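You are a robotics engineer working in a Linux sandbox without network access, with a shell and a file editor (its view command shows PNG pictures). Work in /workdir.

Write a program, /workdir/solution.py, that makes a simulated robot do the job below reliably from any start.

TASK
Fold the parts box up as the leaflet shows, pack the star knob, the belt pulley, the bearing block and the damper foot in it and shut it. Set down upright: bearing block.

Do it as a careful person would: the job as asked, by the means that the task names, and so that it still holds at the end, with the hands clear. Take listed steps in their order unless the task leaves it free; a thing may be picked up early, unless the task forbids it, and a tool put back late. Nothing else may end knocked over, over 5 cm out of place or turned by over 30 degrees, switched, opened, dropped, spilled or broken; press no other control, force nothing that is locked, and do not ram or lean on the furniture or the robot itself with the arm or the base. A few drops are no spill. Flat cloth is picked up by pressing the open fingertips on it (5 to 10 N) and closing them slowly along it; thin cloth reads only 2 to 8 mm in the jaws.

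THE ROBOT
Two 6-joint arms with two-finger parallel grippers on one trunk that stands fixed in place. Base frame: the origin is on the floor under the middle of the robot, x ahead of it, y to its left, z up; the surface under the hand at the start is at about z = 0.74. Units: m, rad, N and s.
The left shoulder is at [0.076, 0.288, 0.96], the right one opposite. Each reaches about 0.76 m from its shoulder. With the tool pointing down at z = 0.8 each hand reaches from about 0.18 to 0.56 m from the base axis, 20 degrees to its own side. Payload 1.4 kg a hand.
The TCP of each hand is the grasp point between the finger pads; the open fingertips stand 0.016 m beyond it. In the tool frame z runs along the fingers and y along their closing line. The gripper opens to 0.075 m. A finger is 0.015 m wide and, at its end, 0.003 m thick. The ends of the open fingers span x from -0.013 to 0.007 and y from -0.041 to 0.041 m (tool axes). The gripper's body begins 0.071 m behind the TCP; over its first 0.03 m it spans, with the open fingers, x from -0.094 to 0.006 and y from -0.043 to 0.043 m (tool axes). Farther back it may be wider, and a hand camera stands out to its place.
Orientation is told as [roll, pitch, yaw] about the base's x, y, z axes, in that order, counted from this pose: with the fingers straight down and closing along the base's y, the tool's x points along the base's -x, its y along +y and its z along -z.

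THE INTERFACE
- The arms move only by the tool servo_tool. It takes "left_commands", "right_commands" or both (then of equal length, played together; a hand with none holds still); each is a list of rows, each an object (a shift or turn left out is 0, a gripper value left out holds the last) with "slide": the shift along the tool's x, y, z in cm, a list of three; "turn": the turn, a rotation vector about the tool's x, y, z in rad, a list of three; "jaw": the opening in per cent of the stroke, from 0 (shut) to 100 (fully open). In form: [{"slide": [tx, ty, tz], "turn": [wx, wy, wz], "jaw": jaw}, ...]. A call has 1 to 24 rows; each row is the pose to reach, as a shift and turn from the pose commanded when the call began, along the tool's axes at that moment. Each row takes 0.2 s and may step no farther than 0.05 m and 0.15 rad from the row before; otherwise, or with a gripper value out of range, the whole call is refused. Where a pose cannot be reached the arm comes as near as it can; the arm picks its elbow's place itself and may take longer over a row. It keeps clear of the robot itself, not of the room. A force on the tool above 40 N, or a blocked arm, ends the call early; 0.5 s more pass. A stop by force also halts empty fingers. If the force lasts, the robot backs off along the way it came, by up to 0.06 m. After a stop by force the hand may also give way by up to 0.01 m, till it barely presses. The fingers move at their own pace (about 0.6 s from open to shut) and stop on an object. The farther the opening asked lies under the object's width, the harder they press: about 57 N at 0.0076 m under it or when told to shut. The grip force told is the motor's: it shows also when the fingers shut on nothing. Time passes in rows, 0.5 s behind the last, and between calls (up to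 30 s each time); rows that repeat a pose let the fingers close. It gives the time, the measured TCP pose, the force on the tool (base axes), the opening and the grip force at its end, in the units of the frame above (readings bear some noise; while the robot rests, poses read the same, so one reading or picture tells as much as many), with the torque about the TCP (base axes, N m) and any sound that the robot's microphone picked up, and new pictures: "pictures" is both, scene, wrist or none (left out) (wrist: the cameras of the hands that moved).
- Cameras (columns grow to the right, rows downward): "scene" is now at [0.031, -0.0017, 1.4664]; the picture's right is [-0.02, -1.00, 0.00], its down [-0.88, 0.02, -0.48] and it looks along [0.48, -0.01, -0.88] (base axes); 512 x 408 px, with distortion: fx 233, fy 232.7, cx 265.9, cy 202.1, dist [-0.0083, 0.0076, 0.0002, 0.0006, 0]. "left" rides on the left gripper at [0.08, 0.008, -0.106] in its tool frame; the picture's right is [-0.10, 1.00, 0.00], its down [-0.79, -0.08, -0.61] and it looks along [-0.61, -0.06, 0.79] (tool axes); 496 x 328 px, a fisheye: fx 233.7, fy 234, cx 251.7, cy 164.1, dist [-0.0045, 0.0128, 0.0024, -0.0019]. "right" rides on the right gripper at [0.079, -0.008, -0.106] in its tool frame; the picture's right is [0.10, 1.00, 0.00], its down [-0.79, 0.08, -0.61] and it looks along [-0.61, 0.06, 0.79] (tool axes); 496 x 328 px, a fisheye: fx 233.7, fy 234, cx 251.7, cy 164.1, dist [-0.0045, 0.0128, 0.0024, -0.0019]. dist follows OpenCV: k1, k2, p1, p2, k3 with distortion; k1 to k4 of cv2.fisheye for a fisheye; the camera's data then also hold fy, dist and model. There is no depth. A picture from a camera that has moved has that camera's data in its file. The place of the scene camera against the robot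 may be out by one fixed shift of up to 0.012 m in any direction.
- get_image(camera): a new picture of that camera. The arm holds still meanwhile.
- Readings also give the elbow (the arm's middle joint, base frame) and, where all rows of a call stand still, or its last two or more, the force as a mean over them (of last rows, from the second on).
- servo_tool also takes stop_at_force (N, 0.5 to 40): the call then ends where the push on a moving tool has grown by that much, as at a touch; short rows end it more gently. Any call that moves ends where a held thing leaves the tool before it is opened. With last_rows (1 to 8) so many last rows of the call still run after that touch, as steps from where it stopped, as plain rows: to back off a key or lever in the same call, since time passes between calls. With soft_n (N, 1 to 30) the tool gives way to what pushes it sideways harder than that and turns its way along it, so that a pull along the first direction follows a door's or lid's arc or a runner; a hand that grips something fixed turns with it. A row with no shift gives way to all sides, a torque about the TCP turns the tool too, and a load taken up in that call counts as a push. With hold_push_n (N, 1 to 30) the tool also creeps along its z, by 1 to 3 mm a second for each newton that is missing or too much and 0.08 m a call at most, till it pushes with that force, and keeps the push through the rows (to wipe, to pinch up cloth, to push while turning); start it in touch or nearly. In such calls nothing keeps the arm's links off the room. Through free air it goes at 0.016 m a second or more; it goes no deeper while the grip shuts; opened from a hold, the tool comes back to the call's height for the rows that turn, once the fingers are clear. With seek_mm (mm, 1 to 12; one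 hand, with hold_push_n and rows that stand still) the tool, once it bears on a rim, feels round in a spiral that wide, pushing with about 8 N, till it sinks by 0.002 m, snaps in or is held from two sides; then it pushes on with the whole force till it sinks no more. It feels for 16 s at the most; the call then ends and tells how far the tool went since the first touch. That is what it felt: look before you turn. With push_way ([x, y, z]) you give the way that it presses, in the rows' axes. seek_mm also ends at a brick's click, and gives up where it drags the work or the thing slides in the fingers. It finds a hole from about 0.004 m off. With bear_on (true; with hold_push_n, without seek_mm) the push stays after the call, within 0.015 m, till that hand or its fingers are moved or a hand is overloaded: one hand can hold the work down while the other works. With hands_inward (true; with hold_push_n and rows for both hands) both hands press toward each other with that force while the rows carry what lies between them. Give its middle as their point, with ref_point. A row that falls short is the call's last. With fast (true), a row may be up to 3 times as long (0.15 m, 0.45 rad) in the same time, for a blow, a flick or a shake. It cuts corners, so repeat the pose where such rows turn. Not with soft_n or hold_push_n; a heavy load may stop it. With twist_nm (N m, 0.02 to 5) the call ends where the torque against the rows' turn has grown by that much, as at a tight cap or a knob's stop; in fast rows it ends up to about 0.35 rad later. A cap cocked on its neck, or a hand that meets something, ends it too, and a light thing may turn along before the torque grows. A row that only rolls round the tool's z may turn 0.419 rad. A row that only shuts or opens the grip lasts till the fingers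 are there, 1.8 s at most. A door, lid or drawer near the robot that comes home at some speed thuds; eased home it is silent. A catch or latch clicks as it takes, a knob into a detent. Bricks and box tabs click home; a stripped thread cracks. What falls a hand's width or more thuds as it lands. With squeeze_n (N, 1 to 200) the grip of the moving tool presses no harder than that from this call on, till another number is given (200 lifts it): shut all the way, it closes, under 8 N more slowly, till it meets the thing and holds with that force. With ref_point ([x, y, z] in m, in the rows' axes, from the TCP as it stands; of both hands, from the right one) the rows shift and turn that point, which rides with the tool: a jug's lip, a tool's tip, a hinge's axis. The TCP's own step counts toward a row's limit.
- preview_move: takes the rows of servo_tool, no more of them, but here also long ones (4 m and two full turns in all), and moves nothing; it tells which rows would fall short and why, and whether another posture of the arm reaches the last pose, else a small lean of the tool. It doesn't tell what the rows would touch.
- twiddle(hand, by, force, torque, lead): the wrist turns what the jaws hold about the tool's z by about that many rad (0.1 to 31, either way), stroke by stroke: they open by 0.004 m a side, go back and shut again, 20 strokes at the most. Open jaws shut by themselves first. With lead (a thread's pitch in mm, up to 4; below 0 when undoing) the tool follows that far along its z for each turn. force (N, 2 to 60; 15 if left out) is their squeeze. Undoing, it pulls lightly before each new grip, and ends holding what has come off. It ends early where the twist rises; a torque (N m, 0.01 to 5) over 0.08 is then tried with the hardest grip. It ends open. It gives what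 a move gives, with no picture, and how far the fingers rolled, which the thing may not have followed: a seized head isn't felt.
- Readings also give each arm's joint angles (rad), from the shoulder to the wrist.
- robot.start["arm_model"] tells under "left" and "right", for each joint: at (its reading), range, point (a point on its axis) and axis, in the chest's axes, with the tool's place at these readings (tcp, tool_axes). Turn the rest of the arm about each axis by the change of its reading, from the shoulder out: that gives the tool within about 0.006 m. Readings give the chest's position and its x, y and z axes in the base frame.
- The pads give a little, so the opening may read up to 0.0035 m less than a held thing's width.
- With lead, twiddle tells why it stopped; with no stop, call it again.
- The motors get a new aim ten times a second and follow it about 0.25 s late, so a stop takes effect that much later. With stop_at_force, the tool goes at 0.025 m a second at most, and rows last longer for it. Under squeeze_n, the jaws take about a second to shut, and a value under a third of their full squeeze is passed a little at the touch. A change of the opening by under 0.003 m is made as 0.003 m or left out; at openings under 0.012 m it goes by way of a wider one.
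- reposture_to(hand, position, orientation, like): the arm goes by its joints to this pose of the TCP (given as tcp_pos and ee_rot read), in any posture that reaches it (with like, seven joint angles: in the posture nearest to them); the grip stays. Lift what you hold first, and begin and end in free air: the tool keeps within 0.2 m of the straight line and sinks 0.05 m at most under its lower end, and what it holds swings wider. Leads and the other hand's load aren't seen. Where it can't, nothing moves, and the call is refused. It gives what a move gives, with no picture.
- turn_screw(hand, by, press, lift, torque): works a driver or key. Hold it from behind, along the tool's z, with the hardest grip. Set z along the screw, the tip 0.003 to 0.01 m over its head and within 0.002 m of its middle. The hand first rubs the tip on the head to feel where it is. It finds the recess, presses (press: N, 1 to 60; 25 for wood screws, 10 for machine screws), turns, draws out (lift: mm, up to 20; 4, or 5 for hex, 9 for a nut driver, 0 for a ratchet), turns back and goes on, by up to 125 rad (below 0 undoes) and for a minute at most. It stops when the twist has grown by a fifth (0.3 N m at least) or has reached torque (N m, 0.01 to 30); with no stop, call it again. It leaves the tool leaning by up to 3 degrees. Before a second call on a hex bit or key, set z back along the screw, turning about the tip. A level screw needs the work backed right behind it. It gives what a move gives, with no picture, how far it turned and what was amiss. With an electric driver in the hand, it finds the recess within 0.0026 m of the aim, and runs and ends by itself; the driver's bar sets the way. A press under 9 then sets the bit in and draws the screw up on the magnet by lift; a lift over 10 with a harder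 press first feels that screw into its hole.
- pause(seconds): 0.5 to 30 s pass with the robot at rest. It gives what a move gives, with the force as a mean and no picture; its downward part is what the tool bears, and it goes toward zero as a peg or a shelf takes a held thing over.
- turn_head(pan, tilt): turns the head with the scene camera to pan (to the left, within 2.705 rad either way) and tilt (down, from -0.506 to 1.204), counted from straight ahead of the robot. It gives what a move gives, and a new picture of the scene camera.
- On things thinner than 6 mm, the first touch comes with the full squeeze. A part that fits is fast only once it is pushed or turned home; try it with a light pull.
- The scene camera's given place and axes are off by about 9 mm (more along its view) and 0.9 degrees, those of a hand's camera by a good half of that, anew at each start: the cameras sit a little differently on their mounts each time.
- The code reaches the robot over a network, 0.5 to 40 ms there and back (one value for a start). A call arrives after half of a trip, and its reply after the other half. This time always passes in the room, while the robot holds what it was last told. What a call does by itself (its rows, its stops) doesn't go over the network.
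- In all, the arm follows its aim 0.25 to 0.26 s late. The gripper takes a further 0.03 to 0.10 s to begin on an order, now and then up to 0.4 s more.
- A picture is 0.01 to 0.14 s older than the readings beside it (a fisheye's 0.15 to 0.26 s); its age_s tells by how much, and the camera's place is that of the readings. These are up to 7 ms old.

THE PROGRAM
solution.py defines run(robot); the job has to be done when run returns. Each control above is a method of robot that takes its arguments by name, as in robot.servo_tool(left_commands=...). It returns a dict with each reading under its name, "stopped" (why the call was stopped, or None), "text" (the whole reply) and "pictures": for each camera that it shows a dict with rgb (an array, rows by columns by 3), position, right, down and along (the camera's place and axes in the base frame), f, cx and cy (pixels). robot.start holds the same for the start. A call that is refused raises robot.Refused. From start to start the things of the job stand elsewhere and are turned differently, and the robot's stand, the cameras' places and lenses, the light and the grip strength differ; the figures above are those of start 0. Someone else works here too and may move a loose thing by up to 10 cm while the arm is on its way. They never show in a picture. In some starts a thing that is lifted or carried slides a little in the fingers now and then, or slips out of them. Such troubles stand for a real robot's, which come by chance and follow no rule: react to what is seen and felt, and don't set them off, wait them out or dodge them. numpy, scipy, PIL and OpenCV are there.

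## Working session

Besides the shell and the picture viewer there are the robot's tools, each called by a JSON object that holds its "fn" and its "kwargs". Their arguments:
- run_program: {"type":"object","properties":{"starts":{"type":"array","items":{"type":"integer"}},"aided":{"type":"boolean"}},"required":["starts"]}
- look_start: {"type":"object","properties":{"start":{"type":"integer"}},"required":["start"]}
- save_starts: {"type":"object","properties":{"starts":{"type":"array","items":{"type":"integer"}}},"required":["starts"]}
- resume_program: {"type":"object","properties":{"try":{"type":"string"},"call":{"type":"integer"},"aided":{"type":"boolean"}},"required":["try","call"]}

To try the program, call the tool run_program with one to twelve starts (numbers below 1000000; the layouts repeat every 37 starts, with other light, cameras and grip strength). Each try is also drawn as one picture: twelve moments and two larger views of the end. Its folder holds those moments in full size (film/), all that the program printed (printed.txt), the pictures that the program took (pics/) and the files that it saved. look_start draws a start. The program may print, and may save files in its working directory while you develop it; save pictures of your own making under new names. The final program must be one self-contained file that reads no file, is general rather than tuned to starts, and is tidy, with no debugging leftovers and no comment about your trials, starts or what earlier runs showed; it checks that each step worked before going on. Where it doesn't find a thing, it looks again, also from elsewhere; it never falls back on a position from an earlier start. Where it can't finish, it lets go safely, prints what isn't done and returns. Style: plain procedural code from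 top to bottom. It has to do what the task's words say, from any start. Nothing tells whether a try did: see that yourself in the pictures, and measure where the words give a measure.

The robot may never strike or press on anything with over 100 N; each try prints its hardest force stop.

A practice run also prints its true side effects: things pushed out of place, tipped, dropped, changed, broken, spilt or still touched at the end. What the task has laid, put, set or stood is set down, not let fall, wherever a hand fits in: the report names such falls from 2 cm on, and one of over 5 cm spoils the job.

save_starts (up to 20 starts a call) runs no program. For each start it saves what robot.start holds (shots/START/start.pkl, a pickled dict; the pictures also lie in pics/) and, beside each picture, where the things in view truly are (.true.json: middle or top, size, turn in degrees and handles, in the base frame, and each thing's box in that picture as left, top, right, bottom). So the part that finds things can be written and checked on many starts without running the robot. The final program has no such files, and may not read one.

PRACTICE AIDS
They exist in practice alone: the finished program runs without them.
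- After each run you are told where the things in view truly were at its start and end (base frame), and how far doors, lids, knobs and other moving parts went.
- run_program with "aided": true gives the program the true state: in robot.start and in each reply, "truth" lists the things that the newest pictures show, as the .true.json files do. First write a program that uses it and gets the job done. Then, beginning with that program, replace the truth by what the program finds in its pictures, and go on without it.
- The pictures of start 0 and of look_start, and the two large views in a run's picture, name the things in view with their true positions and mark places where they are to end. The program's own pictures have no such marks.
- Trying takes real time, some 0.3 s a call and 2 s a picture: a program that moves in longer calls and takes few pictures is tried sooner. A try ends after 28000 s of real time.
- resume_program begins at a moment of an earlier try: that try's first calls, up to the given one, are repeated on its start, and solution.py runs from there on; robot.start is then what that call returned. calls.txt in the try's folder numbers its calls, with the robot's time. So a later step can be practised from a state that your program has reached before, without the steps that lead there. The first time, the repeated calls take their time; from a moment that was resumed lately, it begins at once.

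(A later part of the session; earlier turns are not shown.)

```bash
cd /workdir && wc -l src/*.py exp/*.py tools/*
```

```text
   243 src/10_motion.py
   246 src/20_vision.py
    98 src/30_calib.py
   113 src/40_survey.py
   155 src/50_hands.py
    17 src/55_look.py
   164 src/57_blank.py
   340 src/60_fold.py
   267 src/70_pack.py
   112 src/80_shut.py
    57 src/85_run.py
    24 src/90_dev.py
    23 exp/e1.py
    16 exp/e2.py
    22 exp/e3.py
    16 exp/e4.py
    14 exp/e5.py
    19 exp/e6.py
    20 exp/f1.py
    25 exp/f2.py
    38 exp/g0.py
    26 exp/g1.py
    31 exp/g2.py
    29 exp/g3.py
     9 exp/g4.py
    14 exp/h1.py
    31 exp/h2.py
    19 exp/k0.py
     8 exp/k1.py
    30 exp/k2.py
    25 exp/k3.py
    31 exp/k4.py
    50 exp/k5.py
    26 exp/k6.py
    52 exp/m1.py
     8 exp/m2.py
    19 exp/m3.py
    31 exp/m4.py
    36 exp/m5.py
    18 exp/n1.py
    13 exp/n2.py
    11 exp/p1.py
    67 exp/r0.py
    19 exp/r1.py
    14 exp/s1.py
     3 exp/s2.py
     3 exp/s3.py
     9 exp/s4.py
    76 tools/al0.py
     2 tools/b.sh
    12 tools/calchk.py
    36 tools/cam.py
     6 tools/cl0.py
    43 tools/cl1.py
     9 tools/d1.py
    24 tools/d10.py
     4 tools/d11.py
    13 tools/d12.py
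    34 tools/d13.py
    21 tools/d14.py
    17 tools/d15.py
     3 tools/d16.py
    25 tools/d17.py
    11 tools/d18.py
    10 tools/d19.py
    12 tools/d2.py
    18 tools/d3.py
    12 tools/d4.py
    17 tools/d5.py
    15 tools/d6.py
     9 tools/d7.py
    22 tools/d8.py
    10 tools/d9.py
    56 tools/design.py
    90 tools/dry.py
    14 tools/dry0.py
     4 tools/ed.py
    47 tools/kin.py
     9 tools/lay2.py
    12 tools/lay3.py
    14 tools/lay4.py
    16 tools/layouts.py
     9 tools/ld.py
    11 tools/lib.py
    15 tools/maps.py
    18 tools/mont.py
    20 tools/p1.py
    25 tools/p2.py
    13 tools/p3.py
    17 tools/p4.py
     9 tools/p5.py
     9 tools/p6.py
    15 tools/plot.py
    10 tools/s1.py
    19 tools/s2.py
    11 tools/show.py
     2 tools/t.sh
    21 tools/t1.py
    30 tools/t2.py
    40 tools/t3.py
    25 tools/t4.py
    17 tools/t5.py
    19 tools/t6.py
     7 tools/truth.py
  3746 total
```

```bash
cd /workdir && cat src/10_motion.py src/50_hands.py
```

```text
import re
from itertools import permutations

import numpy as np
import cv2
from scipy.ndimage import gaussian_filter1d
from scipy.optimize import least_squares
from scipy.spatial.transform import Rotation as Rot

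SIDE = {'left': 1, 'right': -1}
OTHER = {'left': 'right', 'right': 'left'}
SHOULDER = {'left': np.array([60.0, 300, 960]), 'right': np.array([60.0, -300, 960])}
TABLE = 740.0
DOWN = np.diag([-1.0, 1.0, -1.0])
LIMITS = np.array([[-2.583, 3.019], [-1.535, 2.059], [0.035, 3.054], [-1.535, 1.535], [0.035, 3.106], [-2.059, 2.059]])
STIFFNESS = np.array([270.0, 330, 280, 20, 22, 10])
FRICTION = np.radians([0.05, 0.2, 0.12, 0.25, 0.29, 0.29])
NO_LOAD = np.zeros(6)
STAY = (None, None, None, None)
S = {}


class Trouble(Exception):
    """A step could not be brought about."""


class Halted(Trouble):
    """The robot ended a move early."""


# ---------------------------------------------------------------- geometry

def vec(*a):
    return np.array(a, float)


def norm(v):
    return np.linalg.norm(v, axis=-1)


def unit(v):
    return np.asarray(v, float) / norm(v)[..., None]


def sin(a):
    return np.sin(np.radians(a))


def cos(a):
    return np.cos(np.radians(a))


def wrap(a):
    return (a + 180) % 360 - 180


def rx(a):
    return np.array([[1, 0, 0], [0, cos(a), -sin(a)], [0, sin(a), cos(a)]])


def ry(a):
    return np.array([[cos(a), 0, sin(a)], [0, 1, 0], [-sin(a), 0, cos(a)]])


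def rz(a):
    return np.array([[cos(a), -sin(a), 0], [sin(a), cos(a), 0], [0, 0, 1]])


def turn(v):
    return cv2.Rodrigues(np.asarray(v, float))[0]


def turn_of(R):
    return Rot.from_matrix(R).as_rotvec()


# ---------------------------------------------------------------- arms

def pose_for(hand, q):
    """Tool pose for joint angles (rad)."""
    s, d = SIDE[hand], np.degrees(q)
    base, pitch = rz(-s * d[0]), d[1] + d[2] + d[3]
    wrist = vec(20, 0, 0) + ry(d[1]) @ vec(0, 0, 264) + ry(d[1] + d[2]) @ vec(-60, 0, 245) + ry(pitch) @ vec(0, 0, 74)
    R = base @ ry(pitch) @ rx(s * (90 - d[4])) @ rz(-s * d[5])
    return SHOULDER[hand] + base @ wrist + R @ vec(44, 0, 166.3), R


def joints_for(hand, p, R):
    """Joint angles for a tool pose, and their least distance from a limit (below 0: out of reach)."""
    s = SIDE[hand]
    w = p - R @ vec(44, 0, 166.3) - SHOULDER[hand]
    az = np.arctan2(w[1], w[0])
    L = rz(-np.degrees(az)) @ R
    z = L[:, 2]
    ph = np.arctan2(z[0], z[2]) % (2 * np.pi)
    a, b = np.hypot(w[0], w[1]) - 20 - 74 * np.sin(ph), w[2] - 74 * np.cos(ph)
    l1, l2, d = 264, np.hypot(245, 60), np.hypot(a, b)
    e = np.arccos(np.clip((d * d - l1 * l1 - l2 * l2) / (2 * l1 * l2), -1, 1))
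    q2 = np.arctan2(a, b) - np.arctan2(l2 * np.sin(e), l1 + l2 * np.cos(e))
    q3 = e + np.arctan2(60, 245)
    x0 = vec(np.cos(ph), 0, -np.sin(ph))
    q = vec(-s * az, q2, q3, ph - q2 - q3, np.arccos(np.clip(-s * z[1], -1, 1)), s * np.arctan2(L[:, 1] @ x0, L[:, 0] @ x0))
    return q, min((q - LIMITS[:, 0]).min(), (LIMITS[:, 1] - q).min(), (l1 + l2 - d) / 170)


def true_pose(hand, q, cal):
    """Where the tool really is when the motors read q; cal holds joint offsets and a shift of the arm's foot."""
    p, R = pose_for(hand, q + np.radians(cal[:6]))
    return p + cal[6:9], R


def motor_joints(hand, p, R):
    """What the motors have to read so that the tool really is at p, R, and the least distance from a limit."""
    cal = S['cal'][hand]
    q, room = joints_for(hand, p - cal[6:9], R)
    q = q - np.radians(cal[:6])
    return q, min((q - LIMITS[:, 0]).min(), (LIMITS[:, 1] - q).min(), room + 0.05)


def give(hand, q, load):
    """How far the soft joints yield when the tool exerts a load (force in N, torque about the TCP in N mm)."""
    if not load.any():
        return np.zeros(6)
    p, R = pose_for(hand, q)
    moved = [pose_for(hand, q + step) for step in np.eye(6) * 1e-4]
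    return vec(*[np.r_[a - p, (A @ R.T)[[2, 0, 1], [1, 2, 0]]] @ load for a, A in moved]) * 10 / STIFFNESS


def call(name, **args):
    try:
        reply = getattr(S['robot'], name)(**args)
    except S['robot'].Refused as refusal:
        raise Halted('a move was refused: %s' % refusal)
    if 'left_tcp_pos' in reply:
        S['read'] = reply
    S['reply'] = reply
    S['heard'] += str(reply.get('heard') or '')
    return reply


def read_pose(hand):
    r = S['read']
    return vec(*r[hand + '_tcp_pos']) * 1000, Rot.from_euler('xyz', r[hand + '_ee_rot']).as_matrix() @ DOWN


def read_joints(hand):
    return joints_for(hand, *read_pose(hand))[0]


def where(hand):
    return true_pose(hand, read_joints(hand), S['cal'][hand])


def aim(hand):
    return true_pose(hand, S['aim'][hand], S['cal'][hand])


def gap(hand):
    return S['read'][hand + '_finger_gap'] * 1000


def force(hand):
    return vec(*S['read'][hand + '_wrist_force'])


def rest_at(hand, q):
    S['aim'][hand], S['sent'][hand], S['load'][hand], S['trim'][hand] = q, pose_for(hand, q), np.zeros(6), np.zeros(6)


def begin(robot):
    S.clear()
    S.update(robot=robot, reply=robot.start, read=robot.start, views=[], places=[], folds={}, heard='')
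    S.update({key: {} for key in ('aim', 'sent', 'load', 'trim', 'lag', 'jaw', 'cal', 'tips')})
    for hand in SIDE:
        rest_at(hand, read_joints(hand))
        S['jaw'][hand], S['cal'][hand], S['tips'][hand], S['lag'][hand] = gap(hand), np.zeros(15), [], np.zeros(6)
    for hand in SIDE:
        anchor(hand)


def anchor(hand):
    """In free air: command the hand's aim outright, so that later shifts count from a known pose."""
    q = S['aim'][hand]
    p, R = pose_for(hand, q)
    call('reposture_to', hand=hand, position=(p / 1000).tolist(), orientation=Rot.from_matrix(R @ DOWN).as_euler('xyz').tolist())
    rest_at(hand, q)


def command(hand, p, R, opening, load):
    """The pose to send so that the tool, in spite of friction and softness, is at p, R and exerts the load."""
    q = motor_joints(hand, p, R)[0]
    S['lag'][hand] = np.clip(S['lag'][hand] + q - S['aim'][hand], -FRICTION, FRICTION)
    S['aim'][hand], S['jaw'][hand], S['load'][hand] = q, opening, load
    return (*pose_for(hand, q + give(hand, q, load) + S['lag'][hand] + S['trim'][hand]), opening)


def move(left=None, right=None, step=30, **options):
    """Play lists of poses (position, rotation, opening, load; None: unchanged); pose i of both lists is reached together."""
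    ways = {h: w for h, w in (('left', left), ('right', right)) if w}
    rows = {h: [] for h in ways}
    last = {h: (*aim(h), S['jaw'][h], S['load'][h]) for h in ways}
    for i in range(max(len(w) for w in ways.values())):
        goal = {h: [old if new is None else new for new, old in zip(w[min(i, len(w) - 1)], last[h])] for h, w in ways.items()}
        n = 1
        for h in ways:
            (p0, R0, _, f0), (p1, R1, _, f1) = last[h], goal[h]
            far, angle, load = norm(p1 - p0), norm(turn_of(R0.T @ R1)), norm(f1[:3] - f0[:3])
            n = max(n, int(np.ceil(max(far / step, (far + 5 * load) / 42, (angle + 0.015 * load) / 0.125) - 1e-3)))
        for h in ways:
            (p0, R0, j0, f0), (p1, R1, j1, f1) = last[h], goal[h]
            w = turn_of(R0.T @ R1)
            rows[h] += [(p0 + (p1 - p0) * t, R0 @ turn(w * t), j0 + (j1 - j0) * t, f0 + (f1 - f0) * t) for t in np.arange(1, n + 1) / n]
        last = goal
    for first in range(0, len(next(iter(rows.values()))), 24):
        args = dict(options)
        for h in ways:
            p0, R0 = S['sent'][h]
            part = [command(h, *row) for row in rows[h][first:first + 24]]
            args[h + '_commands'] = [{'slide': (R0.T @ (p - p0) / 10).tolist(), 'turn': turn_of(R0.T @ R).tolist(),
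                                      'jaw': float(np.clip(j / 0.75, 0, 100))} for p, R, j in part]
            S['sent'][h] = part[-1][:2]
        reply = call('servo_tool', **args)
        if reply['stopped'] or 'hand out of reach' in reply['text']:
            rest = {h: [(*aim(h), S['jaw'][h], S['load'][h])] for h in SIDE}
            for h in SIDE:
                if reply['stopped'] or h + ' hand out of reach' in reply['text']:
                    rest_at(h, read_joints(h))
            S['adrift'] = True
            let_slip = re.search(r'row (\d+).*left the tool', reply['stopped'] or '')
            if S.get('carrying') or not let_slip:
                raise Halted(reply['stopped'] or 'a pose was out of reach')
            return move(**{**rest, **{h: rows[h][first + int(let_slip[1]) - 1:] or rows[h][-1:] for h in ways}}, step=step, **options)


def go(hand, *way, **options):
    move(**{hand: list(way)}, **options)


def settle(*hands, **options):
    """In free air: take out what the joints still lack of their aim."""
    for hand in hands:
        S['trim'][hand] = np.clip(S['trim'][hand] + S['aim'][hand] - read_joints(hand), -0.015, 0.015)
    move(**{hand: [STAY] for hand in hands}, **options)


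# ---------------------------------------------------------------- hands at the box
# A pose is (position, rotation, opening, load). Turns R are told in the box frame, counted from straight down:
# rz(90) has the camera toward the front, rx(+) tilts the hand toward the front and ry(+) toward the right.

HAND = {1: 'right', -1: 'left'}
MIRROR = np.diag([-1.0, 1.0, 1.0])
FINGER = np.array([(6 - u * (13 + h), v * (2.6 + 0.27 * h), 16 - h)
                   for h in np.arange(0, 72, 1.5) for u in np.linspace(0, 1, 8) for v in (0, 1)])
BODY = np.array([(x, y, z) for x in (-97, 10) for y in (-62, 62) for z in (-50, -95)] + [(102, 0, -100), (102, 0, -132), (0, 45, 10), (0, -45, 10)])


def here():
    return box_frame(S['places'][-1])


def sided(s, R):
    """A turn for the right hand (s = 1), or its mirror image for the left one (s = -1)."""
    return R if s > 0 else MIRROR @ R @ MIRROR @ rz(180)


def lean(toward, by, yaw):
    return rz(toward) @ ry(by) @ rz(yaw - toward)


def blend(R0, R1, share):
    return R0 @ turn(turn_of(R0.T @ R1) * np.clip(share, 0, 1))


def corner(R, y=0):
    """The lower corner of a fingertip."""
    return min(((6, y, 16), (-7, y, 16)), key=lambda at: (R @ DOWN @ at)[2])


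def pose(point, R, at=(0, 0, 16), jaw=None, push=(0, 0, 0)):
    """The pose that has the tool's point `at` on a point of the box frame and pushes there."""
    c, B = here()
    R, F = B @ R @ DOWN, B @ vec(*push)
    return c + B @ vec(*point) - R @ vec(*at), R, jaw, np.r_[F, np.cross(R @ vec(*at), F)]


def shifted(p, by, jaw=None):
    """A pose moved along the box's axes, without its load."""
    return p[0] + here()[1] @ vec(*by), p[1], p[2] if jaw is None else jaw, NO_LOAD


def backed(p, by, jaw=None):
    """A pose drawn back along the fingers, without its load."""
    return p[0] - p[1][:, 2] * by, p[1], p[2] if jaw is None else jaw, NO_LOAD


def pitched(p, angle, up=0):
    """A pose carried along when the box is tipped forward about its front crease."""
    c, B = here()
    pivot, W = c + B @ vec(0, -72, 0), B @ rx(angle) @ B.T
    return pivot + W @ (p[0] - pivot) + UP * up, W @ p[1], p[2], p[3]


def spot(name, folds, x, y, z=0):
    R, t = frames(folds)[name]
    return t + R @ vec(x, y, z)


def finger_points(opening, fingers=(-1, 1)):
    return np.vstack([(FINGER + [0, opening / 2, 0]) * [1, s, 1] for s in fingers])


def against(name, folds, at, R, opening=0, finger=0, push=0, off=0):
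    """The pose at which a finger (0: both) just bears on a panel's outer face, with its tip over the point `at` of the blank."""
    Rp, t = frames(folds)[name]
    tip = vec(0, finger * opening / 2, 16)
    points = (finger_points(opening, [finger] if finger else [-1, 1]) - tip) @ (R @ DOWN).T @ Rp + vec(*at, 0)
    outline = np.array(PANELS[name][3], float)[[0, 1, 10, 11] if name == 'inner' else slice(None)]
    way, d = unit(np.roll(outline, -1, 0) - outline), points[:, None, :2] - outline
    depth = points[(way[:, 0] * d[..., 1] - way[:, 1] * d[..., 0] > 0).all(1), 2].max()
    return pose(t + Rp @ vec(*at, -depth - off), R, tip, opening, Rp[:, 2] * push)


def pinch(name, folds, at, heading, flip, opening=0):
    """The pose that has a panel between the pads, the fingers pointing along it in the direction heading of the blank."""
    Rp, t = frames(folds)[name]
    z, y = vec(cos(heading), sin(heading), 0), UP * flip
    return pose(t + Rp @ vec(*at, 1.5), Rp @ np.stack([np.cross(y, z), y, z], 1) @ DOWN, (0, 0, 0), opening)


def two_tips(a, b, push_a, push_b, pitch):
    """The pose with one fingertip on a and the other on b, each pushing, and the camera toward the front."""
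    c, B = here()
    y, opening = unit(b - a), norm(b - a)
    z = unit(np.cross(y, vec(0, cos(pitch), sin(pitch))))
    R = B @ np.stack([np.cross(y, z), y, z], 1)
    load = sum(np.r_[B @ F, np.cross(R @ vec(0, s * opening / 2, 16), B @ F)] for F, s in ((push_a, -1), (push_b, 1)))
    return c + B @ (a + b) / 2 - R[:, 2] * 16, R, opening, load


def on_map(layer, points):
    return sample(layer, (points[..., 1::-1] - [MAP_Y[0, 0], MAP_X[0, 0]]) / CELL, edge=cv2.BORDER_REPLICATE)


def room(hand, poses):
    """How far the arm stays from its limits (rad) and the hand from the robot's plate, its shoulder and the leaflet's stand (dm)."""
    joints, margins = zip(*[motor_joints(hand, *p[:2]) for p in poses])
    body = np.array([p + BODY @ R.T for p, R in (pose_for(hand, q) for q in joints)])
    plate = norm(body - np.clip(body, [-300, -500, 785], [163, 500, 862])).min() - 8
    shoulder = norm((body - SHOULDER[hand])[..., :2]).min() - 85
    stand = on_map(S['stand'], body - (body[..., 2:] - TABLE) * [0.55, 0, 0]).min() if 'stand' in S else 99
    return min(*margins, plate / 100, shoulder / 100, stand / 100)


def easiest(hand, choices, poses_for):
    """The first choice that leaves the arm ample room at all its poses, or else the one that leaves the most."""
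    return max(choices, key=lambda choice: min(room(hand, poses_for(choice)), 0.25))


def jaws(squeeze=40, **openings):
    """Open or shut the fingers where the hands stand."""
    move(**{hand: [(None, None, opening, None)] + [STAY] * 3 for hand, opening in openings.items()}, squeeze_n=squeeze)


def travel(over=0, **goals):
    """Through free air to the goals: straight, or if need be by way of a height over the table, turning as the joints would."""
    ways = {}
    for hand, (p1, R1, opening, _) in goals.items():
        p0, R0 = aim(hand)
        a, b = [easiest(hand, [vec(*p[:2], max(p[2], TABLE + over)) + unit(SHOULDER[hand] - p) * [k, k, 0] * (p[2] < TABLE + over) for k in (0, 10, 20)],
                        lambda c: [(c, R)]) for p, R in ((p0, R0), (p1, R1))]
        qa, qb = motor_joints(hand, a, R0)[0], motor_joints(hand, b, R1)[0]
        across = []
        for t in (0.2, 0.4, 0.6, 0.8):
            (swung, R), straight = true_pose(hand, qa + (qb - qa) * t, S['cal'][hand]), a + (b - a) * t
            swung[2] = max(swung[2], straight[2])
            across.append(easiest(hand, [(straight + (swung - straight) * k, R, None, NO_LOAD) for k in (0, 0.5, 1)], lambda p: [p]))
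        ways[hand] = [(a, R0, None, NO_LOAD), (a, R0, opening, NO_LOAD), *across, (b, R1, opening, NO_LOAD), (p1, R1, opening, NO_LOAD)]
    move(**ways, step=40)


def parked(hand):
    return vec(215, 470 * SIDE[hand], 960), rz(20 * SIDE[hand]) @ DOWN, None, NO_LOAD


def park(*hands):
    """Draw the hands back beside the robot; by the joints, where the direct way is barred."""
    try:
        travel(130, **{hand: parked(hand) for hand in hands})
    except Halted:
        let_go()
        for hand in hands:
            S['aim'][hand] = motor_joints(hand, *parked(hand)[:2])[0]
            anchor(hand)


def aside(hand):
    """Out of the other hand's way, and not far."""
    return vec(330, S['places'][-1][1] * 0.6 + SIDE[hand] * 320, 930), DOWN, None, NO_LOAD
```

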